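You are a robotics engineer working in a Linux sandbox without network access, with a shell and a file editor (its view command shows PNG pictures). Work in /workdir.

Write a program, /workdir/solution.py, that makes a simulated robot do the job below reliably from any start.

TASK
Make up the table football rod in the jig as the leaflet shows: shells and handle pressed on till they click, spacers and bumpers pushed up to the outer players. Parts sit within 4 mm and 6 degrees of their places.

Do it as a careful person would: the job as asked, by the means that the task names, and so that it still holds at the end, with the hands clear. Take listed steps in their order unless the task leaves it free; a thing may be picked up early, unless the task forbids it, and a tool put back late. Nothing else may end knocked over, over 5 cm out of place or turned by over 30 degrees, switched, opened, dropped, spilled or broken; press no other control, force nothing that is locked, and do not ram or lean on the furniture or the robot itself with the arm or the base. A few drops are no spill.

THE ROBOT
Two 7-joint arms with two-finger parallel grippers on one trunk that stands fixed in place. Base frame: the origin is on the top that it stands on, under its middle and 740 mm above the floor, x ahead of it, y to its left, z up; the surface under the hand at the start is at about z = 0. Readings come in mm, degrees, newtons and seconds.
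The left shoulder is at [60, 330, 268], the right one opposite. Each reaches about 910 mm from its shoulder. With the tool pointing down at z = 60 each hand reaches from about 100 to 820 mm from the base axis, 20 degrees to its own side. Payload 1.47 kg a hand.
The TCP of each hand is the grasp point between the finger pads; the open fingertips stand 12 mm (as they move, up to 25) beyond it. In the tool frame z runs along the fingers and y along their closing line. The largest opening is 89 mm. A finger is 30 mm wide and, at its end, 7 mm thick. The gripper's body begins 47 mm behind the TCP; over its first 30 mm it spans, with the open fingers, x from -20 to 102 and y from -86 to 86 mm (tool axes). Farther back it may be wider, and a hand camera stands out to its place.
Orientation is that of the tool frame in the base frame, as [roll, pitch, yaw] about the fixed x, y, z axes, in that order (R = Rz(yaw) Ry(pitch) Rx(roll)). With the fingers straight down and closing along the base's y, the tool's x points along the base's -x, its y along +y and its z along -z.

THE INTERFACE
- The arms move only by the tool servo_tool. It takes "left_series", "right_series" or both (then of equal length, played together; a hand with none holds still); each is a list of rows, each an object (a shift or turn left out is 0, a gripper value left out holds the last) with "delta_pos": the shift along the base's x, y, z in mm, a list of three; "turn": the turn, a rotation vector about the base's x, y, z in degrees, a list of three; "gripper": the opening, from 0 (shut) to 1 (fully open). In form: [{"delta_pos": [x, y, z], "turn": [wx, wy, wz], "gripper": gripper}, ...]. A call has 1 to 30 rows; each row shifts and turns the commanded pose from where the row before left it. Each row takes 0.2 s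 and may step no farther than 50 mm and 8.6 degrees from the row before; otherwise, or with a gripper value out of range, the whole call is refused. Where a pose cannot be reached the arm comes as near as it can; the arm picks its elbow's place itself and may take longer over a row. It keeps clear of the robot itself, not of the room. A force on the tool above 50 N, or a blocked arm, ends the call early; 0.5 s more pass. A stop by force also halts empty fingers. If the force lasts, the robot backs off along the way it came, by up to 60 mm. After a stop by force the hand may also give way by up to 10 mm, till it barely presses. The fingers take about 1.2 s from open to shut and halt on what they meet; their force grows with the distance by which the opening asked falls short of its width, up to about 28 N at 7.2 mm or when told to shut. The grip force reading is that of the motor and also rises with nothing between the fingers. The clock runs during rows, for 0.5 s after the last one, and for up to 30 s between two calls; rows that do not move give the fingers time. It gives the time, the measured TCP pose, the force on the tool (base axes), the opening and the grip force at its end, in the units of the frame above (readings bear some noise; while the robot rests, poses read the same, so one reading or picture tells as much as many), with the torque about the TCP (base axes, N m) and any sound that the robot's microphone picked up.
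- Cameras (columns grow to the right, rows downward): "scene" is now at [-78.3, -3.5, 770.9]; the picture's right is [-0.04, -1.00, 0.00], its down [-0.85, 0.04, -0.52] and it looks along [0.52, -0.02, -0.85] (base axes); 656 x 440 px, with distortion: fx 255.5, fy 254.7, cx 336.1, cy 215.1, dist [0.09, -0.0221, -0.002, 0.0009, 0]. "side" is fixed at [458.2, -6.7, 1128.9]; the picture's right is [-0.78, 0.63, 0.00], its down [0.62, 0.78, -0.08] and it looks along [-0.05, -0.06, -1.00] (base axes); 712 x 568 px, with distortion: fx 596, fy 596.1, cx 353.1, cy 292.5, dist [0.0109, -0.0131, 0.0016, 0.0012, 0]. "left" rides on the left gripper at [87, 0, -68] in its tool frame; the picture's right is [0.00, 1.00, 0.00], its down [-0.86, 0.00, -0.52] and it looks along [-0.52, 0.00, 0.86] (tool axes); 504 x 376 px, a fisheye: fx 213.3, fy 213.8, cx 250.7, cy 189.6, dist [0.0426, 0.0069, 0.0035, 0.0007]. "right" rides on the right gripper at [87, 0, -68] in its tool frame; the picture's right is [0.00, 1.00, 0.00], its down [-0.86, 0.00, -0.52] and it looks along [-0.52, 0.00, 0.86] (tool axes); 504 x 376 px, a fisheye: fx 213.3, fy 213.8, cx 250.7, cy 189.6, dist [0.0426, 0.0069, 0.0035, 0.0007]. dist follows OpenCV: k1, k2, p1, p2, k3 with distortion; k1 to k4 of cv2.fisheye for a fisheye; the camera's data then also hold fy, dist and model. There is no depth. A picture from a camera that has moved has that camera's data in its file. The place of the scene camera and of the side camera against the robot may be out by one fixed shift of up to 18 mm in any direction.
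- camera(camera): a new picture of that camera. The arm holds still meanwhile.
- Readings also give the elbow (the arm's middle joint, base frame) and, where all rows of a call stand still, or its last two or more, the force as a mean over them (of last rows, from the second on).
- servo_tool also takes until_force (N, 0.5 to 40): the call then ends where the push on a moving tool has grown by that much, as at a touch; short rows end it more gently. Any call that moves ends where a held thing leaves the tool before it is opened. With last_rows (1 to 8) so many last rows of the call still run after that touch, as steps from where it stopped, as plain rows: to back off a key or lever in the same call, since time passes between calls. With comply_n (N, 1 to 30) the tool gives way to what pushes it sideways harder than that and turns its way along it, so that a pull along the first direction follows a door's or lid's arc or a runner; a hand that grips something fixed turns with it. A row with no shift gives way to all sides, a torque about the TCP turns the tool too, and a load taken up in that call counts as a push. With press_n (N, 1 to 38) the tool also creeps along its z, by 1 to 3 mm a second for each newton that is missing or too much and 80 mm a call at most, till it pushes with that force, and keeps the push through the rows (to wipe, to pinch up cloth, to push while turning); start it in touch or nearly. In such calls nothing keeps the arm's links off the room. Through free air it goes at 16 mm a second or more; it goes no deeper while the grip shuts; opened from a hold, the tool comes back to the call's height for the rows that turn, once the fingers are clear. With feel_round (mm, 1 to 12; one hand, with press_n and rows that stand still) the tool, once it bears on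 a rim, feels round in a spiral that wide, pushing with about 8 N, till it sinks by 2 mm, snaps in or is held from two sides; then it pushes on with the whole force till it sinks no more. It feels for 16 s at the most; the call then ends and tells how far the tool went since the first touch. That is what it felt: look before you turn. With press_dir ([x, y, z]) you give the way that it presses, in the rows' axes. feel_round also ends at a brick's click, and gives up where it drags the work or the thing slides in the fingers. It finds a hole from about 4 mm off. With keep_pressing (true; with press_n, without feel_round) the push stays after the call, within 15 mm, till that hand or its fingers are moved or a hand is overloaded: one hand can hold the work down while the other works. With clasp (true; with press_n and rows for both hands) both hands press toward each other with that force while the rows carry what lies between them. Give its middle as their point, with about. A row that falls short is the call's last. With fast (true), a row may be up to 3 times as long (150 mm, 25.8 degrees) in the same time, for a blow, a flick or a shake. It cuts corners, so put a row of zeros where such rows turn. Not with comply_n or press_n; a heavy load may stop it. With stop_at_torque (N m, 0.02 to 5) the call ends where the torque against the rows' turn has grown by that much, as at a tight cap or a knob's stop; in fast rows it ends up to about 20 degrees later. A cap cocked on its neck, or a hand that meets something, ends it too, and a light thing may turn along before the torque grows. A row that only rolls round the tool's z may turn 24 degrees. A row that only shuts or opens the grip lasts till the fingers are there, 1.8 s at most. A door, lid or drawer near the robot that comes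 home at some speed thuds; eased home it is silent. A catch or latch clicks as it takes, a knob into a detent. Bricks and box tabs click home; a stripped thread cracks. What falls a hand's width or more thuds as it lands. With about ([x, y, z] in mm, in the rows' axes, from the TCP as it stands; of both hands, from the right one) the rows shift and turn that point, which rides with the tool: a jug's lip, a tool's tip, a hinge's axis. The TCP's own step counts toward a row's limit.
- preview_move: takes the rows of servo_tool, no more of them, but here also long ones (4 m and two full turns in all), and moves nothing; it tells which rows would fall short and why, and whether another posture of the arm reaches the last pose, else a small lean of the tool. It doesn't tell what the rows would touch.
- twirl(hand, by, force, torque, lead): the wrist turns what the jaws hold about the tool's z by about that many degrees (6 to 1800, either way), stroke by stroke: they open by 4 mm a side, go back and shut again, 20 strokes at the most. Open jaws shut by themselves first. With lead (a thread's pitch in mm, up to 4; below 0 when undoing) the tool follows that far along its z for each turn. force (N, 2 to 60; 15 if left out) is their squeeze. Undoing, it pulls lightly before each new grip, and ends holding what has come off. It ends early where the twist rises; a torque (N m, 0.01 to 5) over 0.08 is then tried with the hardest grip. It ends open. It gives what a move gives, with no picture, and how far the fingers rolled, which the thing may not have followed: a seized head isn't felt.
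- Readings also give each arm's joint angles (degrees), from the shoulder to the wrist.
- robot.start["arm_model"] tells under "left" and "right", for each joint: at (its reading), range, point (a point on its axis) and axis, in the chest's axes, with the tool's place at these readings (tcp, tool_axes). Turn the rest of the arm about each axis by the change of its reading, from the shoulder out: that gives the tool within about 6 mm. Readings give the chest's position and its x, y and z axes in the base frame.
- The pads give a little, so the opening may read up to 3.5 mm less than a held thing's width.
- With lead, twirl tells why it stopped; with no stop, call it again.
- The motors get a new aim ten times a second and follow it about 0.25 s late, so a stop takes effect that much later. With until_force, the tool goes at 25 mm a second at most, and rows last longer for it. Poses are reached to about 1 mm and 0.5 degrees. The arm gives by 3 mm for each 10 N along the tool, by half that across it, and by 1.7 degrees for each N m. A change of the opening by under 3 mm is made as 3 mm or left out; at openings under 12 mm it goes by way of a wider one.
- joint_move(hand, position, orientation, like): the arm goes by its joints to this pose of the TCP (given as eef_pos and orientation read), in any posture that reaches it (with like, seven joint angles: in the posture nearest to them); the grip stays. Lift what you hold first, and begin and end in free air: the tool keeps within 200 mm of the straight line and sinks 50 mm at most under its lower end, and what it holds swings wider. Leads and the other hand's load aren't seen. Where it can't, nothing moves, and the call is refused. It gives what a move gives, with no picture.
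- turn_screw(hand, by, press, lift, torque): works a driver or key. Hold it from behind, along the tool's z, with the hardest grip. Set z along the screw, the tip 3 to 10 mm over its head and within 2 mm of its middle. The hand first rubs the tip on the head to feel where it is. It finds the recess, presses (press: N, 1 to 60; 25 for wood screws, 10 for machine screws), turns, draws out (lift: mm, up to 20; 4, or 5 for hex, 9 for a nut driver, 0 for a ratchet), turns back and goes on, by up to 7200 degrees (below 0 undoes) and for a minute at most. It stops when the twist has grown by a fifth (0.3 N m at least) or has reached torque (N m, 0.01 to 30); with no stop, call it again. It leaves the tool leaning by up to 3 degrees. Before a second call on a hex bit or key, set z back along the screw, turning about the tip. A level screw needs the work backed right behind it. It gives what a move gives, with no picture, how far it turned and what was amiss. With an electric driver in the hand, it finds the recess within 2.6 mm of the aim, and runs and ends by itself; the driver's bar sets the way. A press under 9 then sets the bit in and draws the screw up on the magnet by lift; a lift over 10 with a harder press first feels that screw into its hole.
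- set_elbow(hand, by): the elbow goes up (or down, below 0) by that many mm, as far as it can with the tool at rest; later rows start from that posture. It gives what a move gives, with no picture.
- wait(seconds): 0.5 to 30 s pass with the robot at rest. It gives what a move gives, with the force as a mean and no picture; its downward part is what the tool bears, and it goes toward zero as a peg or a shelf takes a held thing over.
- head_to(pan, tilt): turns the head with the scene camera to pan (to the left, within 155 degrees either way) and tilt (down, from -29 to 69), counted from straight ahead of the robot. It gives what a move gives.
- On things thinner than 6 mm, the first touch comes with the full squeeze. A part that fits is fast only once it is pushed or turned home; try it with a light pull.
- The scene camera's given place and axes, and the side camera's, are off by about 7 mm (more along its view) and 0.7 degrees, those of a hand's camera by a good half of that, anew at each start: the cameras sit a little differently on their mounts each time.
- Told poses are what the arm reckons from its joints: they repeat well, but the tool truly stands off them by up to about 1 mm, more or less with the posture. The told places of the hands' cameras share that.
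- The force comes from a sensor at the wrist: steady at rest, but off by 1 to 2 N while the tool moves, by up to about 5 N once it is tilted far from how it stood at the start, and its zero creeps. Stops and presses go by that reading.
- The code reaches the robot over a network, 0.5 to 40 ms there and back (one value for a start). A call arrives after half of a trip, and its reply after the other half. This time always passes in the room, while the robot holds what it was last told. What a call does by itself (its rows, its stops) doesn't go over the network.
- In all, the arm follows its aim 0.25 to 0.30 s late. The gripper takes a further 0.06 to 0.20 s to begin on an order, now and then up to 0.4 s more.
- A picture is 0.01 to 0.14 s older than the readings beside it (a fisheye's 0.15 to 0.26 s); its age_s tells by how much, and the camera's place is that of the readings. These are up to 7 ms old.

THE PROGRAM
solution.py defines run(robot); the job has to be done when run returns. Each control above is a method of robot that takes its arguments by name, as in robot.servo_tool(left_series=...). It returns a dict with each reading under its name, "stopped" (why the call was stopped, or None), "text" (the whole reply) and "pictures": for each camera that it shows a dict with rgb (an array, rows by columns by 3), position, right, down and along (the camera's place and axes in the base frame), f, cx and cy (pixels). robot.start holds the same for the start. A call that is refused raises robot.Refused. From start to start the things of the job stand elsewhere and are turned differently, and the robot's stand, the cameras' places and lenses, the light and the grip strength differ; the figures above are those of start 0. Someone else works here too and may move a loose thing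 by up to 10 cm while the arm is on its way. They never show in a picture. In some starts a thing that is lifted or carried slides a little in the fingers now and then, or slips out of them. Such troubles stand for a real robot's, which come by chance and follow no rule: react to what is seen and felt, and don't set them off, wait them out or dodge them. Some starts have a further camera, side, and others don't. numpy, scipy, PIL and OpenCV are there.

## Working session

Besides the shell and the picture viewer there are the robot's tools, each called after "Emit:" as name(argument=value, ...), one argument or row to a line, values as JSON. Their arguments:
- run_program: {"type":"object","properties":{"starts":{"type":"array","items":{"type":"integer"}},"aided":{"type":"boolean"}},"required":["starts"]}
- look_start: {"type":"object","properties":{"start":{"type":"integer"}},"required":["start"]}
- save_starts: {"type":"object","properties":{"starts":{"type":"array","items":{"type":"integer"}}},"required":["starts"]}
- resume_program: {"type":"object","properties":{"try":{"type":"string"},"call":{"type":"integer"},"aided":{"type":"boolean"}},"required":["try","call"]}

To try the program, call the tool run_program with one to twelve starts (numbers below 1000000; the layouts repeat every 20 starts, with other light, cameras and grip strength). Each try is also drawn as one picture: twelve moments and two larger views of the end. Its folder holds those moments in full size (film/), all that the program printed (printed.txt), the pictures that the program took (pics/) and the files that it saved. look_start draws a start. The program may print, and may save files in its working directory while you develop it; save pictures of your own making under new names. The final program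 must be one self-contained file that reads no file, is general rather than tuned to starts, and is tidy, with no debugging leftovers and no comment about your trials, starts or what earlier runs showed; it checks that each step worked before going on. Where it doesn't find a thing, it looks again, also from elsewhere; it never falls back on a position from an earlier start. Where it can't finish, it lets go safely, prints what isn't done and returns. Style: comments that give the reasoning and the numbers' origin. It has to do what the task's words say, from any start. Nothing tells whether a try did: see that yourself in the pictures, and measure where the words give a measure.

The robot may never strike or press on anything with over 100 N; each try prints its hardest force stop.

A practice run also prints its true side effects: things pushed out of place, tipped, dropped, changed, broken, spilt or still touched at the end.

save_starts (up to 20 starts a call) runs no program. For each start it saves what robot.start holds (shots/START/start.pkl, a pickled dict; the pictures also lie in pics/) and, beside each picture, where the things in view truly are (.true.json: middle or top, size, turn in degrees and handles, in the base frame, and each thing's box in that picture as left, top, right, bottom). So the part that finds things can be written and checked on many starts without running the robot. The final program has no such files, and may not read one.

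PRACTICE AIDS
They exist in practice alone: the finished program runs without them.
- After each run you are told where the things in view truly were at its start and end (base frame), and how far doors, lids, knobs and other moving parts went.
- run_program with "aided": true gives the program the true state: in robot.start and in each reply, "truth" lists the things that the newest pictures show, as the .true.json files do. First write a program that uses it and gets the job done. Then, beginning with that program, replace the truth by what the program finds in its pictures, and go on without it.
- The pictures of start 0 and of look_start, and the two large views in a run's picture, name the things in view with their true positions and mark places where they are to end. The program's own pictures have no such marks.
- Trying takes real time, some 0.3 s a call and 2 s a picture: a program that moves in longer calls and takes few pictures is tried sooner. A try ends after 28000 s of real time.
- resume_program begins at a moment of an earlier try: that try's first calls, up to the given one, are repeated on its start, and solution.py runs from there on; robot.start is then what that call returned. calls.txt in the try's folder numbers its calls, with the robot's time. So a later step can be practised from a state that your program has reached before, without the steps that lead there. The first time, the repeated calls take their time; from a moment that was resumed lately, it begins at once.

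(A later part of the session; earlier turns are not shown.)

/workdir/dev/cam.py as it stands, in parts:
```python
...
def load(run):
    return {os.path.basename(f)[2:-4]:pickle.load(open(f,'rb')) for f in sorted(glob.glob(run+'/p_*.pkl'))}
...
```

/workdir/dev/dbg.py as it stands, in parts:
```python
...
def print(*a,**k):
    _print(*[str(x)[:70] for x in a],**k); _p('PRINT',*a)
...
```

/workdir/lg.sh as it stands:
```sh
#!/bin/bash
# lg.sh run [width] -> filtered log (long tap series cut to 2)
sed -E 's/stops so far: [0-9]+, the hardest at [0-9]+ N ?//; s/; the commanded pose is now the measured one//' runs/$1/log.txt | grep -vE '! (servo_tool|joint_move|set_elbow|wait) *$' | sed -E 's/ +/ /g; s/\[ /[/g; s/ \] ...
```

Emit:
run_program(
  starts=[322,324,326,327,328,329,331,332,333,334],
)

```text
start 322: the program ran to its end; ended at 973 s after 523 calls; force stops 0; side effects: none; picture: runs/047_start322/film.png
truly, at the start (base frame, mm): player back shell middle [287.0, 316.0, 10.0], turned -79.0 degrees; player back shell middle [452.0, 284.0, 10.0], turned 36.0 degrees; player back shell middle [160.0, 237.0, 10.0], turned -100.0 degrees; steel rod middle [331.0, -19.0, 30.0], turned 1.0 degrees; nylon spacer middle [428.0, 123.0, 22.0], turned 90.0 degrees; rubber bumper middle [427.0, 68.0, 25.0], turned 90.0 degrees; nylon spacer middle [427.0, -152.0, 22.0], turned 90.0 degrees; rubber bumper middle [427.0, -207.0, 25.0], turned 90.0 degrees; player front shell middle [419.0, -409.0, 7.0], turned -38.0 degrees; player front shell middle [225.0, -324.0, 7.0], turned 157.0 degrees; player front shell middle [249.0, -593.0, 7.0], turned 84.0 degrees; rod handle middle [427.0, -44.0, 27.0], turned -90.0 degrees; leaflet middle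 [577.0, -30.0, 133.0], turned -94.0 degrees; rod rest middle [331.0, -17.0, 16.0], turned -89.0 degrees; grooved batten middle [427.0, -42.0, 6.0], turned -90.0 degrees
truly, at the end (base frame, mm): player back shell middle [190.0, 109.0, 34.0], turned -90.0 degrees; player back shell middle [190.0, -189.0, 34.0], turned -90.0 degrees; player back shell middle [190.0, -39.0, 34.0], turned -90.0 degrees; steel rod middle [204.0, -72.0, 38.0], turned 0.0 degrees; nylon spacer middle [204.0, 132.0, 37.0], turned -180.0 degrees; rubber bumper middle [204.0, 151.0, 37.0], turned -180.0 degrees; nylon spacer middle [204.0, -211.0, 37.0], turned -180.0 degrees; rubber bumper middle [204.0, -230.0, 37.0], turned -180.0 degrees; player front shell middle [189.0, 109.0, 45.0], turned -90.0 degrees; player front shell middle [189.0, -189.0, 45.0], turned -90.0 degrees; player front shell middle [189.0, -39.0, 45.0], turned -90.0 degrees; rod handle middle [204.0, -342.0, 38.0], turned 180.0 degrees
The rod is made up.

start 324: the program ran to its end; ended at 1235 s after 682 calls; force stops 0; side effects: none; picture: runs/047_start324/film.png
truly, at the start (base frame, mm): player back shell middle [519.0, 152.0, 10.0], turned 57.0 degrees; player back shell middle [338.0, 237.0, 10.0], turned 91.0 degrees; player back shell middle [480.0, 273.0, 10.0], turned -84.0 degrees; steel rod middle [355.0, -118.0, 30.0], turned -1.0 degrees; nylon spacer middle [448.0, 58.0, 22.0], turned 92.0 degrees; rubber bumper middle [451.0, 3.0, 25.0], turned 92.0 degrees; nylon spacer middle [459.0, -217.0, 22.0], turned 92.0 degrees; rubber bumper middle [461.0, -272.0, 25.0], turned 92.0 degrees; player front shell middle [266.0, -510.0, 7.0], turned -71.0 degrees;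 player front shell middle [340.0, -342.0, 7.0], turned -154.0 degrees; player front shell middle [444.0, -572.0, 7.0], turned -123.0 degrees; rod handle middle [455.0, -109.0, 27.0], turned -88.0 degrees; leaflet middle [619.0, -200.0, 133.0], turned -84.0 degrees; grooved batten middle [455.0, -107.0, 6.0], turned -88.0 degrees; rod rest middle [356.0, -115.0, 16.0], turned -91.0 degrees
truly, at the end (base frame, mm): player back shell middle [241.0, -239.0, 34.0], turned -90.0 degrees; player back shell middle [240.0, 59.0, 34.0], turned -90.0 degrees; player back shell middle [240.0, -89.0, 34.0], turned -90.0 degrees; steel rod middle [255.0, -122.0, 38.0], turned 0.0 degrees; nylon spacer middle [254.0, 82.0, 37.0], turned -180.0 degrees; rubber bumper middle [254.0, 101.0, 37.0], turned -180.0 degrees; nylon spacer middle [255.0, -261.0, 37.0], turned -180.0 degrees; rubber bumper middle [255.0, -280.0, 37.0], turned -180.0 degrees; player front shell middle [241.0, -239.0, 45.0], turned -90.0 degrees; player front shell middle [240.0, 59.0, 45.0], turned -90.0 degrees; player front shell middle [240.0, -89.0, 45.0], turned -90.0 degrees; rod handle middle [255.0, -392.0, 38.0], turned -180.0 degrees
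Setback: stopped in row 8 (left hand): the held thing left the tool; t
Setback: the jaws shut to 0.0 mm, not on the front shell.
Setback: the left bumper does not go over the rod's end.
The rod is made up.

start 326: the program ran to its end; ended at 953 s after 506 calls; force stops 0; side effects: none; picture: runs/047_start326/film.png
truly, at the start (base frame, mm): player back shell middle [188.0, 269.0, 10.0], turned 59.0 degrees; player back shell middle [481.0, 239.0, 10.0], turned -98.0 degrees; player back shell middle [497.0, 339.0, 10.0], turned 147.0 degrees; steel rod middle [352.0, -18.0, 30.0], turned -2.0 degrees; nylon spacer middle [462.0, 115.0, 22.0], turned 96.0 degrees; rubber bumper middle [468.0, 61.0, 25.0], turned 96.0 degrees; nylon spacer middle [491.0, -158.0, 22.0], turned 96.0 degrees; rubber bumper middle [497.0, -213.0, 25.0], turned 96.0 degrees; player front shell middle [488.0, -326.0, 7.0], turned -109.0 degrees; player front shell middle [290.0, -309.0, 7.0], turned 106.0 degrees; player front shell middle [307.0, -415.0, 7.0], turned -151.0 degrees; rod handle middle [480.0, -51.0, 27.0], turned -84.0 degrees; leaflet middle [647.0, -25.0, 133.0], turned -92.0 degrees; rod rest middle [353.0, -15.0, 16.0], turned -92.0 degrees; grooved batten middle [480.0, -49.0, 6.0], turned -84.0 degrees
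truly, at the end (base frame, mm): player back shell middle [240.0, 11.0, 34.0], turned -90.0 degrees; player back shell middle [240.0, -139.0, 34.0], turned -90.0 degrees; player back shell middle [240.0, 159.0, 34.0], turned -90.0 degrees; steel rod middle [254.0, -22.0, 38.0], turned 0.0 degrees; nylon spacer middle [255.0, 183.0, 37.0], turned 180.0 degrees; rubber bumper middle [254.0, 202.0, 37.0], turned 180.0 degrees; nylon spacer middle [254.0, -161.0, 37.0], turned 180.0 degrees; rubber bumper middle [254.0, -180.0, 37.0], turned 180.0 degrees; player front shell middle [240.0, 159.0, 45.0], turned -90.0 degrees; player front shell middle [239.0, 11.0, 45.0], turned -90.0 degrees; player front shell middle [239.0, -139.0, 45.0], turned -90.0 degrees; rod handle middle [254.0, -292.0, 38.0], turned 1.0 degrees
The rod is made up.

start 327: the program ran to its end; ended at 991 s after 539 calls; force stops 0; side effects: none; picture: runs/047_start327/film.png
truly, at the start (base frame, mm): player back shell middle [450.0, 331.0, 10.0], turned -87.0 degrees; player back shell middle [315.0, 190.0, 10.0], turned -89.0 degrees; player back shell middle [194.0, 330.0, 10.0], turned 64.0 degrees; steel rod middle [357.0, -169.0, 30.0], turned 0.0 degrees; nylon spacer middle [420.0, 6.0, 22.0], turned 90.0 degrees; rubber bumper middle [419.0, -49.0, 25.0], turned 90.0 degrees; nylon spacer middle [418.0, -269.0, 22.0], turned 90.0 degrees; rubber bumper middle [418.0, -324.0, 25.0], turned 90.0 degrees; player front shell middle [419.0, -443.0, 7.0], turned -134.0 degrees; player front shell middle [343.0, -643.0, 7.0], turned -142.0 degrees; player front shell middle [292.0, -462.0, 7.0], turned -116.0 degrees; rod handle middle [419.0, -161.0, 27.0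], turned -90.0 degrees; grooved batten middle [419.0, -159.0, 6.0], turned -90.0 degrees; rod rest middle [357.0, -166.0, 16.0], turned -90.0 degrees; leaflet middle [610.0, -233.0, 133.0], turned -95.0 degrees
truly, at the end (base frame, mm): player back shell middle [240.0, -239.0, 34.0], turned -90.0 degrees; player back shell middle [240.0, -89.0, 34.0], turned -90.0 degrees; player back shell middle [240.0, 59.0, 34.0], turned -90.0 degrees; steel rod middle [255.0, -122.0, 38.0], turned 0.0 degrees; nylon spacer middle [255.0, 82.0, 37.0], turned 0.0 degrees; rubber bumper middle [255.0, 101.0, 37.0], turned -180.0 degrees; nylon spacer middle [254.0, -261.0, 37.0], turned 180.0 degrees; rubber bumper middle [254.0, -280.0, 37.0], turned 179.0 degrees; player front shell middle [240.0, 59.0, 45.0], turned -90.0 degrees; player front shell middle [240.0, -89.0, 45.0], turned -90.0 degrees; player front shell middle [240.0, -239.0, 45.0], turned -90.0 degrees; rod handle middle [254.0, -392.0, 38.0], turned 180.0 degrees
Setback: a back shell does not lie where it did.
The rod is made up.

start 328: the program ran to its end; ended at 1040 s after 561 calls; force stops 0; side effects: none; picture: runs/047_start328/film.png
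truly, at the start (base frame, mm): player back shell middle [504.0, 167.0, 10.0], turned 82.0 degrees; player back shell middle [137.0, 198.0, 10.0], turned 76.0 degrees; player back shell middle [246.0, 196.0, 10.0], turned -3.0 degrees; steel rod middle [311.0, -123.0, 30.0], turned 0.0 degrees; nylon spacer middle [430.0, 18.0, 22.0], turned 91.0 degrees; rubber bumper middle [431.0, -37.0, 25.0], turned 91.0 degrees; nylon spacer middle [436.0, -257.0, 22.0], turned 91.0 degrees; rubber bumper middle [437.0, -312.0, 25.0], turned 91.0 degrees; player front shell middle [238.0, -518.0, 7.0], turned 87.0 degrees; player front shell middle [437.0, -424.0, 7.0], turned -84.0 degrees; player front shell middle [425.0, -559.0, 7.0], turned 78.0 degrees; rod handle middle [433.0, -150.0, 27.0], turned -89.0 degrees; leaflet middle [573.0, -132.0, 133.0], turned -90.0 degrees; grooved batten middle [433.0, -147.0, 6.0], turned -89.0 degrees; rod rest middle [312.0, -120.0, 16.0], turned -90.0 degrees
truly, at the end (base frame, mm): player back shell middle [190.0, -89.0, 34.0], turned -90.0 degrees; player back shell middle [191.0, -239.0, 34.0], turned -90.0 degrees; player back shell middle [190.0, 59.0, 34.0], turned -90.0 degrees; steel rod middle [205.0, -121.0, 38.0], turned 0.0 degrees; nylon spacer middle [205.0, 82.0, 37.0], turned 0.0 degrees; rubber bumper middle [204.0, 101.0, 37.0], turned 180.0 degrees; nylon spacer middle [205.0, -261.0, 37.0], turned -180.0 degrees; rubber bumper middle [205.0, -280.0, 37.0], turned -180.0 degrees; player front shell middle [190.0, -89.0, 45.0], turned -90.0 degrees; player front shell middle [189.0, 59.0, 45.0], turned -90.0 degrees; player front shell middle [190.0, -239.0, 45.0], turned -90.0 degrees; rod handle middle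 [205.0, -391.0, 38.0], turned -180.0 degrees
Setback: stopped in row 4 (right hand): the held thing left the tool; 
The rod is made up.

start 329: the program ran to its end; ended at 1005 s after 556 calls; force stops 0; side effects: none; picture: runs/047_start329/film.png
truly, at the start (base frame, mm): player back shell middle [410.0, 282.0, 10.0], turned -102.0 degrees; player back shell middle [427.0, 176.0, 10.0], turned -80.0 degrees; player back shell middle [245.0, 143.0, 10.0], turned 136.0 degrees; steel rod middle [373.0, -172.0, 30.0], turned 0.0 degrees; nylon spacer middle [482.0, 27.0, 22.0], turned 88.0 degrees; rubber bumper middle [480.0, -28.0, 25.0], turned 88.0 degrees; nylon spacer middle [470.0, -248.0, 22.0], turned 88.0 degrees; rubber bumper middle [468.0, -303.0, 25.0], turned 88.0 degrees; player front shell middle [275.0, -535.0, 7.0], turned -117.0 degrees; player front shell middle [317.0, -394.0, 7.0], turned 111.0 degrees; player front shell middle [498.0, -636.0, 7.0], turned 60.0 degrees; rod handle middle [475.0, -140.0, 27.0], turned -92.0 degrees; rod rest middle [373.0, -170.0, 16.0], turned -90.0 degrees; leaflet middle [639.0, -227.0, 133.0], turned -95.0 degrees; grooved batten middle [475.0, -138.0, 6.0], turned -92.0 degrees
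truly, at the end (base frame, mm): player back shell middle [240.0, -140.0, 34.0], turned -90.0 degrees; player back shell middle [240.0, -289.0, 34.0], turned -90.0 degrees; player back shell middle [241.0, 9.0, 34.0], turned -90.0 degrees; steel rod middle [255.0, -173.0, 38.0], turned 0.0 degrees; nylon spacer middle [256.0, 32.0, 37.0], turned 0.0 degrees; rubber bumper middle [256.0, 51.0, 37.0], turned 180.0 degrees; nylon spacer middle [255.0, -311.0, 37.0], turned -1.0 degrees; rubber bumper middle [255.0, -330.0, 37.0], turned -1.0 degrees; player front shell middle [240.0, -289.0, 45.0], turned -90.0 degrees; player front shell middle [240.0, -140.0, 45.0], turned -90.0 degrees; player front shell middle [241.0, 9.0, 45.0], turned -90.0 degrees; rod handle middle [254.0, -444.0, 38.0], turned 0.0 degrees
Setback: stopped in row 7 (right hand): the held thing left the tool; 
The rod is made up.

start 331: the program ran to its end; ended at 961 s after 538 calls; force stops 0; side effects: none; picture: runs/047_start331/film.png
truly, at the start (base frame, mm): player back shell middle [403.0, 352.0, 10.0], turned 0.0 degrees; player back shell middle [219.0, 186.0, 10.0], turned -36.0 degrees; player back shell middle [477.0, 184.0, 10.0], turned -97.0 degrees; steel rod middle [352.0, -82.0, 30.0], turned -1.0 degrees; nylon spacer middle [448.0, 52.0, 22.0], turned 86.0 degrees; rubber bumper middle [444.0, -3.0, 25.0], turned 86.0 degrees; nylon spacer middle [429.0, -222.0, 22.0], turned 86.0 degrees; rubber bumper middle [425.0, -277.0, 25.0], turned 86.0 degrees; player front shell middle [181.0, -397.0, 7.0], turned 133.0 degrees; player front shell middle [454.0, -506.0, 7.0], turned -89.0 degrees; player front shell middle [437.0, -591.0, 7.0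], turned -88.0 degrees; rod handle middle [437.0, -114.0, 27.0], turned -94.0 degrees; leaflet middle [634.0, -234.0, 133.0], turned -96.0 degrees; grooved batten middle [437.0, -112.0, 6.0], turned -94.0 degrees; rod rest middle [353.0, -79.0, 16.0], turned -91.0 degrees
truly, at the end (base frame, mm): player back shell middle [240.0, 59.0, 34.0], turned -90.0 degrees; player back shell middle [240.0, -89.0, 34.0], turned -90.0 degrees; player back shell middle [240.0, -239.0, 34.0], turned -90.0 degrees; steel rod middle [255.0, -122.0, 38.0], turned 0.0 degrees; nylon spacer middle [255.0, 82.0, 37.0], turned 180.0 degrees; rubber bumper middle [255.0, 101.0, 37.0], turned 0.0 degrees; nylon spacer middle [255.0, -261.0, 37.0], turned 180.0 degrees; rubber bumper middle [255.0, -280.0, 37.0], turned 180.0 degrees; player front shell middle [240.0, -239.0, 45.0], turned -90.0 degrees; player front shell middle [240.0, 59.0, 45.0], turned -90.0 degrees; player front shell middle [240.0, -89.0, 45.0], turned -90.0 degrees; rod handle middle [255.0, -392.0, 38.0], turned 180.0 degrees
The rod is made up.

start 332: the program ran to its end; ended at 931 s after 515 calls; force stops 0; side effects: none; picture: runs/047_start332/film.png
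truly, at the start (base frame, mm): player back shell middle [462.0, 406.0, 10.0], turned 145.0 degrees; player back shell middle [185.0, 361.0, 10.0], turned -129.0 degrees; player back shell middle [461.0, 258.0, 10.0], turned 62.0 degrees; steel rod middle [363.0, -15.0, 30.0], turned 2.0 degrees; nylon spacer middle [466.0, 160.0, 22.0], turned 89.0 degrees; rubber bumper middle [465.0, 105.0, 25.0], turned 89.0 degrees; nylon spacer middle [459.0, -115.0, 22.0], turned 89.0 degrees; rubber bumper middle [458.0, -170.0, 25.0], turned 89.0 degrees; player front shell middle [445.0, -309.0, 7.0], turned 79.0 degrees; player front shell middle [249.0, -426.0, 7.0], turned 100.0 degrees; player front shell middle [310.0, -285.0, 7.0], turned -60.0 degrees; rod handle middle [462.0, -7.0, 27.0], turned -91.0 degrees; leaflet middle [611.0, -29.0, 133.0], turned -93.0 degrees; grooved batten middle [462.0, -5.0, 6.0], turned -91.0 degrees; rod rest middle [364.0, -12.0, 16.0], turned -88.0 degrees
truly, at the end (base frame, mm): player back shell middle [240.0, 11.0, 34.0], turned -90.0 degrees; player back shell middle [240.0, 159.0, 34.0], turned -90.0 degrees; player back shell middle [240.0, -139.0, 34.0], turned -90.0 degrees; steel rod middle [255.0, -22.0, 38.0], turned 0.0 degrees; nylon spacer middle [256.0, 182.0, 37.0], turned 180.0 degrees; rubber bumper middle [255.0, 201.0, 37.0], turned -180.0 degrees; nylon spacer middle [254.0, -161.0, 37.0], turned 180.0 degrees; rubber bumper middle [254.0, -180.0, 37.0], turned -180.0 degrees; player front shell middle [240.0, 159.0, 45.0], turned -90.0 degrees; player front shell middle [240.0, -139.0, 45.0], turned -90.0 degrees; player front shell middle [240.0, 11.0, 45.0], turned -90.0 degrees; rod handle middle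 [254.0, -292.0, 38.0], turned 180.0 degrees
The rod is made up.

start 333: the program ran to its end; ended at 922 s after 491 calls; force stops 0; side effects: none; picture: runs/047_start333/film.png
truly, at the start (base frame, mm): player back shell middle [338.0, 488.0, 10.0], turned -103.0 degrees; player back shell middle [236.0, 391.0, 10.0], turned -73.0 degrees; player back shell middle [351.0, 234.0, 10.0], turned 79.0 degrees; steel rod middle [350.0, -76.0, 30.0], turned -2.0 degrees; nylon spacer middle [439.0, 147.0, 22.0], turned 87.0 degrees; rubber bumper middle [436.0, 92.0, 25.0], turned 87.0 degrees; nylon spacer middle [425.0, -127.0, 22.0], turned 87.0 degrees; rubber bumper middle [423.0, -182.0, 25.0], turned 87.0 degrees; player front shell middle [452.0, -276.0, 7.0], turned 100.0 degrees; player front shell middle [252.0, -453.0, 7.0], turned 94.0 degrees; player front shell middle [416.0, -444.0, 7.0], turned -171.0 degrees; rod handle middle [431.0, -20.0, 27.0], turned -93.0 degrees; leaflet middle [628.0, 10.0, 133.0], turned -98.0 degrees; grooved batten middle [431.0, -18.0, 6.0], turned -93.0 degrees; rod rest middle [350.0, -74.0, 16.0], turned -92.0 degrees
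truly, at the end (base frame, mm): player back shell middle [241.0, 10.0, 34.0], turned -90.0 degrees; player back shell middle [241.0, 159.0, 34.0], turned -90.0 degrees; player back shell middle [241.0, -139.0, 34.0], turned -90.0 degrees; steel rod middle [256.0, -21.0, 38.0], turned 0.0 degrees; nylon spacer middle [256.0, 183.0, 37.0], turned 180.0 degrees; rubber bumper middle [256.0, 202.0, 37.0], turned 180.0 degrees; nylon spacer middle [256.0, -161.0, 37.0], turned 180.0 degrees; rubber bumper middle [256.0, -180.0, 37.0], turned 180.0 degrees; player front shell middle [241.0, 159.0, 45.0], turned -90.0 degrees; player front shell middle [240.0, -139.0, 45.0], turned -90.0 degrees; player front shell middle [241.0, 10.0, 45.0], turned -90.0 degrees; rod handle middle [255.0, -292.0, 38.0], turned 180.0 degrees
The rod is made up.

start 334: the program ran to its end; ended at 969 s after 520 calls; force stops 0; side effects: none; picture: runs/047_start334/film.png
truly, at the start (base frame, mm): player back shell middle [183.0, 418.0, 10.0], turned 67.0 degrees; player back shell middle [443.0, 444.0, 10.0], turned 79.0 degrees; player back shell middle [515.0, 296.0, 10.0], turned -86.0 degrees; steel rod middle [371.0, -13.0, 30.0], turned 5.0 degrees; nylon spacer middle [460.0, 122.0, 22.0], turned 90.0 degrees; rubber bumper middle [460.0, 67.0, 25.0], turned 90.0 degrees; nylon spacer middle [462.0, -153.0, 22.0], turned 90.0 degrees; rubber bumper middle [462.0, -208.0, 25.0], turned 90.0 degrees; player front shell middle [330.0, -345.0, 7.0], turned 97.0 degrees; player front shell middle [383.0, -418.0, 7.0], turned -92.0 degrees; player front shell middle [502.0, -454.0, 7.0], turned -2.0 degrees; rod handle middle [461.0, -45.0, 27.0],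 turned -90.0 degrees; rod rest middle [372.0, -11.0, 16.0], turned -85.0 degrees; leaflet middle [618.0, -29.0, 133.0], turned -94.0 degrees; grooved batten middle [461.0, -43.0, 6.0], turned -90.0 degrees
truly, at the end (base frame, mm): player back shell middle [240.0, 159.0, 34.0], turned -90.0 degrees; player back shell middle [240.0, 11.0, 34.0], turned -90.0 degrees; player back shell middle [240.0, -139.0, 34.0], turned -90.0 degrees; steel rod middle [254.0, -21.0, 38.0], turned 0.0 degrees; nylon spacer middle [255.0, 182.0, 37.0], turned 180.0 degrees; rubber bumper middle [255.0, 201.0, 37.0], turned 0.0 degrees; nylon spacer middle [254.0, -161.0, 37.0], turned -180.0 degrees; rubber bumper middle [254.0, -180.0, 37.0], turned 180.0 degrees; player front shell middle [240.0, 159.0, 45.0], turned -90.0 degrees; player front shell middle [240.0, -139.0, 45.0], turned -90.0 degrees; player front shell middle [240.0, 11.0, 45.0], turned -90.0 degrees; rod handle middle [254.0, -292.0, 38.0], turned 180.0 degrees
The rod is made up.
```

```bash
cd /workdir && cp -r src src_v2k && ./lg.sh 047_start324 160 | grep -n -B9 -A12 -E "jaws shut|does not go over" | head -80
```

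```text
31-c210 fit inspect back [52, 53] [0.7 -0.2 -0.1 0 -1.1 0.6] share 0.82 pres 0.74 
32-c214 TAKE right rod cost 15 w 14 [355.7 -85.6 30] tw 90/0 -> [254.1 -90 38] tw 90/0
33-c217 fit locate rod [54] [-0.1 -0.5 0 0 -0.1 -0.1] share 0.87 pres 0.89 
34-c217 fit locate rod [54] [1.2 0.2 0 0 -0.1 -0.1] share 0.86 pres 0.89 
35-c225 feel lay r [0 0 -24] -> True went [0.1 -0.3 -20.1] at [254.2 -136.2 50.5] F [-0.3 -0.1 -2.4] g 13.5
36-c232 fit inspect rod [55, 56] [-0.5 0.6 -1.1 0 0 0] share 0.66 pres 0.65 
37-c235 TAKE right front cost 20 w 25.6 [339.6 -342.2 0] tw -64/0 -> [239.1 -90 38] tw 0/0
38-c238 fit locate front [57] [0.9 0.1 -0.2 0 -0.2 0.3] share 0.86 pres 0.72 
39-c238 fit locate front [57] [0.1 -0.2 -0.2 0 -0.2 0.1] share 0.86 pres 0.72 
40:c242 PRINT Setback: the jaws shut to 0.0 mm, not on the front.
41-c256 STUDY front [58, 59, 60] [339.6 -342.2 0] -> fr [397.6 -357.6 0.3] up [0 -0.1 1] 
42-c261 fit inspect rod [61, 62] [-0.3 0.1 -1 0 0 -0.1] share 0.63 pres 0.63 
43-c264 TAKE right front cost 28 w 25.6 [443.3 -570.2 0] tw -33/0 -> [239.1 -90 38] tw 0/0
44-c267 fit locate front [63] [1 -0.2 -0.1 0 -0.1 -0.1] share 0.87 pres 0.71 
45-c267 fit locate front [63] [0.3 1.2 -0.2 0 -0.1 -1.6] share 0.87 pres 0.71 
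46-c274 fit see_load front [64] [0.4 0.2 -0.4 0 0 0.2] share 0.85 pres 0.65 
47-c276 feel lay r [0 0 -16] -> True went [0.1 0.4 -10.9] at [217.8 -89.6 67.9] F [-0.5 0.1 0.6] g 26.0
48-c283 fit inspect front [65, 66] [0.7 0.6 1 0 -1.7 0.2] share 0.85 pres 0.76 
49-c288 feel push r [0 0 -13.1] -> True went [0.3 0.3 -6.5] at [255.4 -89.7 77.5] F [-0.4 0.3 0.7] g 0.0
50-c290 ! servo_tool heard: snap 18
51-c293 PUSH the middle front short 0.6 snapped True tw 45/0 seat-truth 
52-c296 TAKE right front cost 25 w 25.6 [397.6 -357.6 0] tw -67/0 -> [239 60 38] tw 0/0
--
84-c422 feel push r [0 28.7 0] -> True went [-0.4 23.6 0.1] at [256.9 -282.1 56] F [0.4 0 0.6] g 17.5
85-c424 PUSH the right spacer short -0.9 snapped False tw 90/10 seat-truth 
86-c428 TAKE left bumper cost 21 w 30 [447.9 1.8 25] tw -88/0 -> [254 101 38] tw -90/0
87-c431 fit locate bumper [79] [-0.7 0 0 0 0 0.2] share 0.89 pres 0.99 
88-c431 fit locate bumper [79] [-0.9 -1.6 0 0 0 0.2] share 0.89 pres 0.99 
89-c438 fit see_load bumper [80] [-0.1 0 0.4 0 0 0] share 0.93 pres 0.96 
90-c441 feel thread l [0 -22 0] -> True went [-0.3 -13.3 -0.6] at [254.7 154.1 51.2] F [0.1 1.7 0.2] g 26.0
91-c442 feel thread l [0.3 -8.7 0.6] -> True went [-0.3 0 0] at [254.4 154.1 51.2] F [0.3 1.6 0.2] g 26.0
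92-  ...42 c502 feel thread l [-0.2 -8.7 0.1] -> True went [-0.1 0 -0.1] at [257.1 154.1 55.6] F [0.3 1.6 0.1] g 26.0
93:c503 PRINT Setback: the left bumper does not go over the rod's end.
94-c509 feel lower l [0 0 -30] -> True went [0.1 -0.1 -20] at [451.1 1.4 43.8] F [-0.8 0.7 0.7] g 26.0
95-c521 STUDY bumper [81, 82, 83] [451 2.1 25] -> bu [449 3.5 25.2] up [0 0 1] 
96-c524 TAKE right bumper cost 28 w 30 [449 3.5 25] tw -88/0 -> [254 101 38] tw -90/0
97-c527 fit locate bumper [84] [0.3 0.1 0.1 0 0 0.1] share 0.88 pres 0.99 
98-c527 fit locate bumper [84] [0.1 1.7 0.1 0 0 0.1] share 0.88 pres 0.99 
99-c534 fit see_load bumper [85] [-0.1 0 -0.1 0 0 0] share 0.96 pres 0.98 
100-c537 feel thread r [0 -22 0] -> True went [-0.3 -15.5 0.4] at [253.7 152.6 52.7] F [0.2 0.1 -1] g 28.8
101-c538 feel thread r [0.3 -6.5 -0.4] -> False went [1 -5.5 -0.4] at [254.7 147.1 52.3] F [0.3 0.8 -0.2] g 29.2
102-c539 feel bring r [0 -33 0] -> False went [1 -32.3 -0.1] at [255 113.8 52.2] F [0.2 0.8 -0.2] g 29.2
103-c550 feel push l [0 -24.7 0] -> True went [-0.8 -19.2 0] at [254.2 128.4 56.2] F [0.3 1.5 0.4] g 18.5
104-c552 PUSH the left bumper short -0.6 snapped False tw -90/0 seat-truth 
105-c555 TAKE right bumper cost 29 w 30 [460.8 -271.7 25] tw 92/0 -> [254.1 -281 38] tw 90/10
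```

```bash
cd /workdir && grep -E "feel thread|TAKE|see_load|Setback|fit locate" runs/047_start324/log.txt | sed -E 's/ +/ /g' | cut -c1-130 | grep -B48 -A8 "does not go over" | awk 'NR<12 || NR%2==0 || NR>46'
```

```text
c410 733s fit see_load spacer [78] [-0. 0.1 0.2 0. 0.1 -0. ] share 0.71 pres 0.54 
c413 740s feel thread r [-0. 22. 0.] -> False went [ 0.2 22.6 -0.6] at [ 257.3 -383.3 53.8] F [0.4 0.8 0.5] g 24.8
c428 781s TAKE left bumper cost 21 w 30 [447.9 1.8 25. ] tw -88/0 -> [254. 101. 38.] tw -90/0
c431 786s fit locate bumper [79] [-0.7 -0. 0. -0. 0. 0.2] share 0.89 pres 0.99 
c431 786s fit locate bumper [79] [-0.9 -1.6 0. -0. 0. 0.2] share 0.89 pres 0.99 
c438 797s fit see_load bumper [80] [-0.1 -0. 0.4 0. -0. 0. ] share 0.93 pres 0.96 
c441 802s feel thread l [ 0. -22. 0.] -> True went [ -0.3 -13.3 -0.6] at [254.7 154.1 51.2] F [0.1 1.7 0.2] g 26.0
c442 804s feel thread l [ 0.3 -8.7 0.6] -> True went [-0.3 0. 0. ] at [254.4 154.1 51.2] F [0.3 1.6 0.2] g 26.0
c444 807s feel thread l [ 0. -22. 0.] -> True went [ 0.1 -13.2 0.1] at [254.1 154.2 52.9] F [ 0.1 1.4 -0.1] g 26.0
c445 808s feel thread l [-0.1 -8.8 -0.1] -> True went [-0.1 0. -0.1] at [254. 154.2 52.8] F [0.2 1.5 0.2] g 26.0
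c447 812s feel thread l [ 0. -22. 0.] -> True went [ 0.1 -13.4 0.3] at [256.1 154. 53.1] F [0.3 1.7 0.1] g 26.0
c448 814s feel thread l [-0.1 -8.6 -0.3] -> True went [ 0.1 0. -0.2] at [256.2 154. 52.9] F [0.7 1.7 0.4] g 26.0
c451 819s feel thread l [ 0.1 -8.6 -0.1] -> True went [ 0.1 0. -0.2] at [254. 154. 50.7] F [0.3 1.5 0.3] g 26.0
c454 823s feel thread l [-0.7 -8.9 -0.2] -> True went [-0.1 0. 0. ] at [256.6 154.3 51. ] F [0.6 1.2 0.2] g 26.0
c457 828s feel thread l [ 0.6 -8.6 -0.1] -> True went [ 0. 0. -0.2] at [254.4 154. 53.7] F [0.2 1.3 0.2] g 26.0
c460 833s feel thread l [-0.7 -8.8 -0. ] -> True went [-0.7 0. 0.2] at [255. 154.2 50. ] F [ 0.7 1.2 -0.1] g 26.0
c463 838s feel thread l [-0.5 -8.6 -0.2] -> True went [-0.1 0. -0.1] at [253.4 154. 51.9] F [0.2 1.5 0.3] g 26.0
c466 843s feel thread l [-0.4 -8.9 -0.4] -> True went [-0.1 0. -0.1] at [257.3 154.3 52.1] F [0.6 1.2 0.2] g 26.0
c469 848s feel thread l [ 0.4 -8.5 0.3] -> True went [ 0. -0.1 0.1] at [253.6 153.8 54.6] F [-0.4 1. 0.7] g 26.0
c472 852s feel thread l [ 0.2 -8.8 0.3] -> True went [0. 0. 0.] at [255.8 154.2 54.5] F [0.6 1.8 0.2] g 26.0
c475 857s feel thread l [-0.3 -9. -0.5] -> True went [-0.1 0. -0.1] at [254.2 154.4 49.2] F [0.2 1.2 0.3] g 26.0
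c478 862s feel thread l [ 0.5 -8.9 0.4] -> True went [-0.1 0. 0.1] at [255.4 154.3 48.5] F [0.4 1.2 0.3] g 26.0
c481 867s feel thread l [-0. -8.9 -0. ] -> True went [ 0.1 0. -0.2] at [253.1 154.3 53.6] F [0.3 1.2 0.5] g 26.0
c484 872s feel thread l [-0.3 -8.6 -0.2] -> True went [-0.1 0. -0.1] at [257.2 154. 53.9] F [0.3 1.4 0.4] g 26.0
c487 877s feel thread l [ 0.1 -8.9 0.2] -> True went [ 0.1 -0.1 -0.1] at [253. 154.2 49.5] F [0.3 1.2 0.3] g 26.0
c490 882s feel thread l [-0.6 -8.9 -0.6] -> True went [-0.1 0. 0. ] at [257.5 154.3 50.4] F [0.7 1.6 0.1] g 26.0
c493 886s feel thread l [-0. -7.9 -0. ] -> True went [-0.2 -0.4 -0.1] at [254.8 152.9 55.7] F [-0.1 0.6 0.8] g 26.0
c496 892s feel thread l [ 0.4 -8.6 0.2] -> True went [ 0.2 0. -0.2] at [254.8 154. 47.4] F [0.3 1.5 0.4] g 26.0
c499 896s feel thread l [-0.5 -7.8 -0.1] -> True went [-0.4 0. 0.2] at [253.1 153.2 56.1] F [1.1 1.2 0.2] g 26.0
c501 900s feel thread l [ 0. -22. 0.] -> True went [ 0.2 -13.3 -0.1] at [257.2 154.1 55.7] F [0.4 1.6 0.1] g 26.0
c502 901s feel thread l [-0.2 -8.7 0.1] -> True went [-0.1 0. -0.1] at [257.1 154.1 55.6] F [0.3 1.6 0.1] g 26.0
c503 902s PRINT Setback: the left bumper does not go over the rod's end.
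c524 951s TAKE right bumper cost 28 w 30 [449. 3.5 25. ] tw -88/0 -> [254. 101. 38.] tw -90/0
c527 954s fit locate bumper [84] [ 0.3 0.1 0.1 0. -0. 0.1] share 0.88 pres 0.99 
c527 954s fit locate bumper [84] [ 0.1 1.7 0.1 0. -0. 0.1] share 0.88 pres 0.99 
c534 964s fit see_load bumper [85] [-0.1 0. -0.1 -0. -0. 0. ] share 0.96 pres 0.98 
c537 970s feel thread r [ 0. -22. 0.] -> True went [ -0.3 -15.5 0.4] at [253.7 152.6 52.7] F [ 0.2 0.1 -1. ] g 28.8
c538 971s feel thread r [ 0.3 -6.5 -0.4] -> False went [ 1. -5.5 -0.4] at [254.7 147.1 52.3] F [ 0.3 0.8 -0.2] g 29.2
c555 1006s TAKE right bumper cost 29 w 30 [ 460.8 -271.7 25. ] tw 92/0 -> [ 254.1 -281. 38. ] tw 90/10
c558 1011s fit locate bumper [86] [ 0.4 1.1 0.2 -0. -0. 0.1] share 0.81 pres 0.99 
```

```bash
cd /workdir/dev && cat > bu.py <<'PY'
import glob,re,sys
import numpy as np
rows=[]
for f in sorted(sum([glob.glob('../runs/%s/log.txt'%g) for g in sys.argv[1:]],[])):
    cur=None
    for l in open(f):
        m=re.search(r'TAKE (\w)\w+ (\w\w).* w ([\d.]+) .*tw (\S+)$',l)
        if m:
            cur=dict(f=f[8:-8],h=m[1],w=m[3],tw=m[4],t=[]) if m[2]=='bu' else None
            if cur: rows.append(cur)
        m=re.search(r'feel thread \w \[(.*?)\] -> (\w+) went \[(.*?)\] at \[(.*?)\].* g ([\d.]+)',l)
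        if m and cur: cur['t'].append((m[2]=='True',np.array(m[4].split(),float),float(m[5])))
by={}
for r in rows:
    t=r['t']
    if not t or r['w']!='30': continue
    g=min(x[2] for x in t); n=(len(t)+1)//2
    if n>1: by.setdefault('miss',[]).append((g,n,r['f'][-3:],r['h'],r['tw'],(t[-1][1]-t[0][1])[[0,2]].round(1).tolist()))
    else: by.setdefault('first',[]).append((g,len(t)))
for x in sorted(by['miss']): print(x)
print(len(by['first']),sorted(by['first']))
PY
python3 bu.py '03[18]_*' '04[567]_*'; grep -n "grip_\|finger_force" ../src/*.py | head
```

```text
(25.5, 3, '118', 'l', '-90/0', [1.7, 2.5])
(25.6, 2, '330', 'l', '-90/0', [-1.2, 2.3])
(25.6, 4, '330', 'r', '90/20', [0.0, -1.0])
(25.7, 3, '102', 'l', '-90/10', [2.1, 0.9])
(25.7, 4, '116', 'r', '-90/20', [-0.3, -0.5])
(25.8, 4, '331', 'l', '-90/0', [-0.5, -0.5])
(26.0, 2, '101', 'l', '-90/0', [0.2, 2.0])
(26.0, 4, '257', 'l', '-90/10', [-1.4, -1.3])
(26.0, 4, '257', 'r', '90/0', [2.4, -0.3])
(26.0, 21, '324', 'l', '-90/0', [2.4, 4.4])
(26.5, 4, '331', 'r', '90/10', [0.7, -1.8])
(26.8, 4, '324', 'r', '90/10', [0.4, -1.2])
(28.4, 4, '329', 'r', '90/10', [-0.8, -1.6])
(28.4, 4, '336', 'r', '-90/20', [-0.9, -1.0])
(28.8, 3, '277', 'l', '-90/10', [-0.2, -0.9])
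(28.8, 4, '112', 'r', '90/10', [1.7, -1.6])
(29.1, 4, '243', 'r', '90/10', [0.2, -1.0])
(29.1, 5, '117', 'l', '-90/10', [0.3, -1.1])
(29.2, 3, '157', 'l', '-90/10', [-0.3, 0.5])
(29.2, 4, '332', 'r', '90/10', [0.0, -1.2])
(29.2, 5, '326', 'r', '90/10', [-1.3, -1.0])
(29.3, 4, '328', 'r', '90/20', [1.0, -1.1])
(29.6, 4, '114', 'r', '-90/0', [-0.6, -2.1])
70 [(28.8, 1), (28.8, 2), (29.0, 2), (29.0, 2), (29.1, 2), (29.1, 2), (29.1, 2), (29.1, 2), (29.1, 2), (29.2, 2), (29.2, 2), (29.2, 2), (29.2, 2), (29.2, 2), (29.2, 2), (29.2, 2), (29.2, 2), (29.2, 2), (29.2, 2), (29.2, 2), (29.2, 2), (29.2, 2), (29.2, 2), (29.2, 2), (29.2, 2), (29.2, 2), (29.2, 2), (29.2, 2), (29.2, 2), (29.3, 2), (29.3, 2), (29.3, 2), (29.3, 2), (29.3, 2), (29.4, 1), (29.5, 1), (29.5, 1), (29.5, 1), (29.5, 1), (29.5, 1), (29.5, 1), (29.5, 1), (29.5, 1), (29.5, 1), (29.5, 1), (29.5, 1), (29.6, 1), (29.6, 1), (29.6, 1), (29.6, 1), (29.6, 1), (29.6, 1), (29.6, 1), (29.6, 1), (29.6, 1), (29.6, 1), (29.6, 1), (29.6, 1), (29.6, 1), (29.6, 1), (29.6, 1), (29.6, 1), (29.6, 2), (29.7, 1), (29.7, 1), (29.7, 1), (29.7, 1), (29.7, 1), (29.7, 1), (29.7, 1)]
```

```bash
cd /workdir/dev && cat > bu2.py <<'PY'
import glob,re,sys,pickle,os
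import numpy as np
rows=[]
for f in sorted(sum([glob.glob('../runs/%s/log.txt'%g) for g in sys.argv[1:]],[])):
    cur=None
    for l in open(f):
        m=re.search(r'TAKE (\w)\w+ (\w\w).* w ([\d.]+) .*tw (\S+)$',l)
        if m:
            cur=dict(f=f[8:-8],h=m[1],w=m[3],tw=m[4],t=[],g=None) if m[2]=='bu' else None
            if cur: rows.append(cur)
        m=re.search(r'see_load bumper \[(\d+)\]',l)
        if m and cur:
            p=f[:-7]+'v_%03d.pkl'%int(m[1])
            if os.path.exists(p): cur['g']=pickle.load(open(p,'rb'))['opening']
        m=re.search(r'feel thread \w \[(.*?)\] -> (\w+) went \[(.*?)\] at \[(.*?)\].* g ([\d.]+)',l)
        if m and cur: cur['t'].append(float(m[5]))
o=[(r['g'],sum(g<27.5 for g in r['t'])) for r in rows if r['t'] and r['w']=='30' and r['g']]
print(' '.join('%s:%d'%x for x in sorted(o)))
PY
python3 bu2.py '03[18]_*' '04[567]_*'; sed -n 424,442p ../runs/047_start324/calls.txt
```

```text
25.2:0 25.5:0 25.5:0 25.5:0 25.5:0 25.5:0 25.5:0 25.5:0 25.5:1 25.6:0 25.6:0 25.6:0 25.6:0 25.6:0 25.6:0 25.6:0 25.6:0 25.6:2 25.6:2 25.7:0 25.7:4 25.7:4 25.8:6 25.9:0 25.9:0 25.9:0 25.9:0 25.9:0 25.9:0 25.9:0 25.9:0 25.9:0 25.9:0 26.0:0 26.0:0 26.0:0 26.0:0 26.0:0 26.0:0 26.0:0 26.0:0 26.0:0 26.0:1 26.0:3 26.0:4 26.1:0 26.1:0 26.1:0 26.1:0 26.2:0 26.2:0 26.2:0 26.2:0 26.3:0 26.3:0 26.3:0 26.4:0 26.4:0 26.4:0 26.4:0 26.4:0 26.4:0 26.4:0 26.4:0 26.4:0 26.4:0 26.4:0 26.4:0 26.4:0 26.4:0 26.4:0 26.4:0 26.5:0 26.5:0 26.5:0 26.5:0 26.5:0 26.5:0 26.5:0 26.5:0 26.5:0 26.5:0 26.5:0 26.5:0 26.5:0 26.5:0 26.5:2 26.6:0 26.8:0 26.8:2 26.8:42 26.9:0 26.9:0
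424 763.3 s servo_tool
425 779.8 s servo_tool
426 781.3 s servo_tool
427 781.4 s preview_move
428 781.4 s preview_move
429 785.3 s servo_tool
430 786.5 s servo_tool
431 786.5 s camera
432 787.5 s servo_tool
433 789.5 s servo_tool
434 791.3 s servo_tool
435 792.8 s servo_tool
436 795.6 s servo_tool
437 796.8 s servo_tool
438 796.8 s camera
439 798.8 s servo_tool
440 799.8 s servo_tool
441 802.5 s servo_tool
442 803.7 s servo_tool
```

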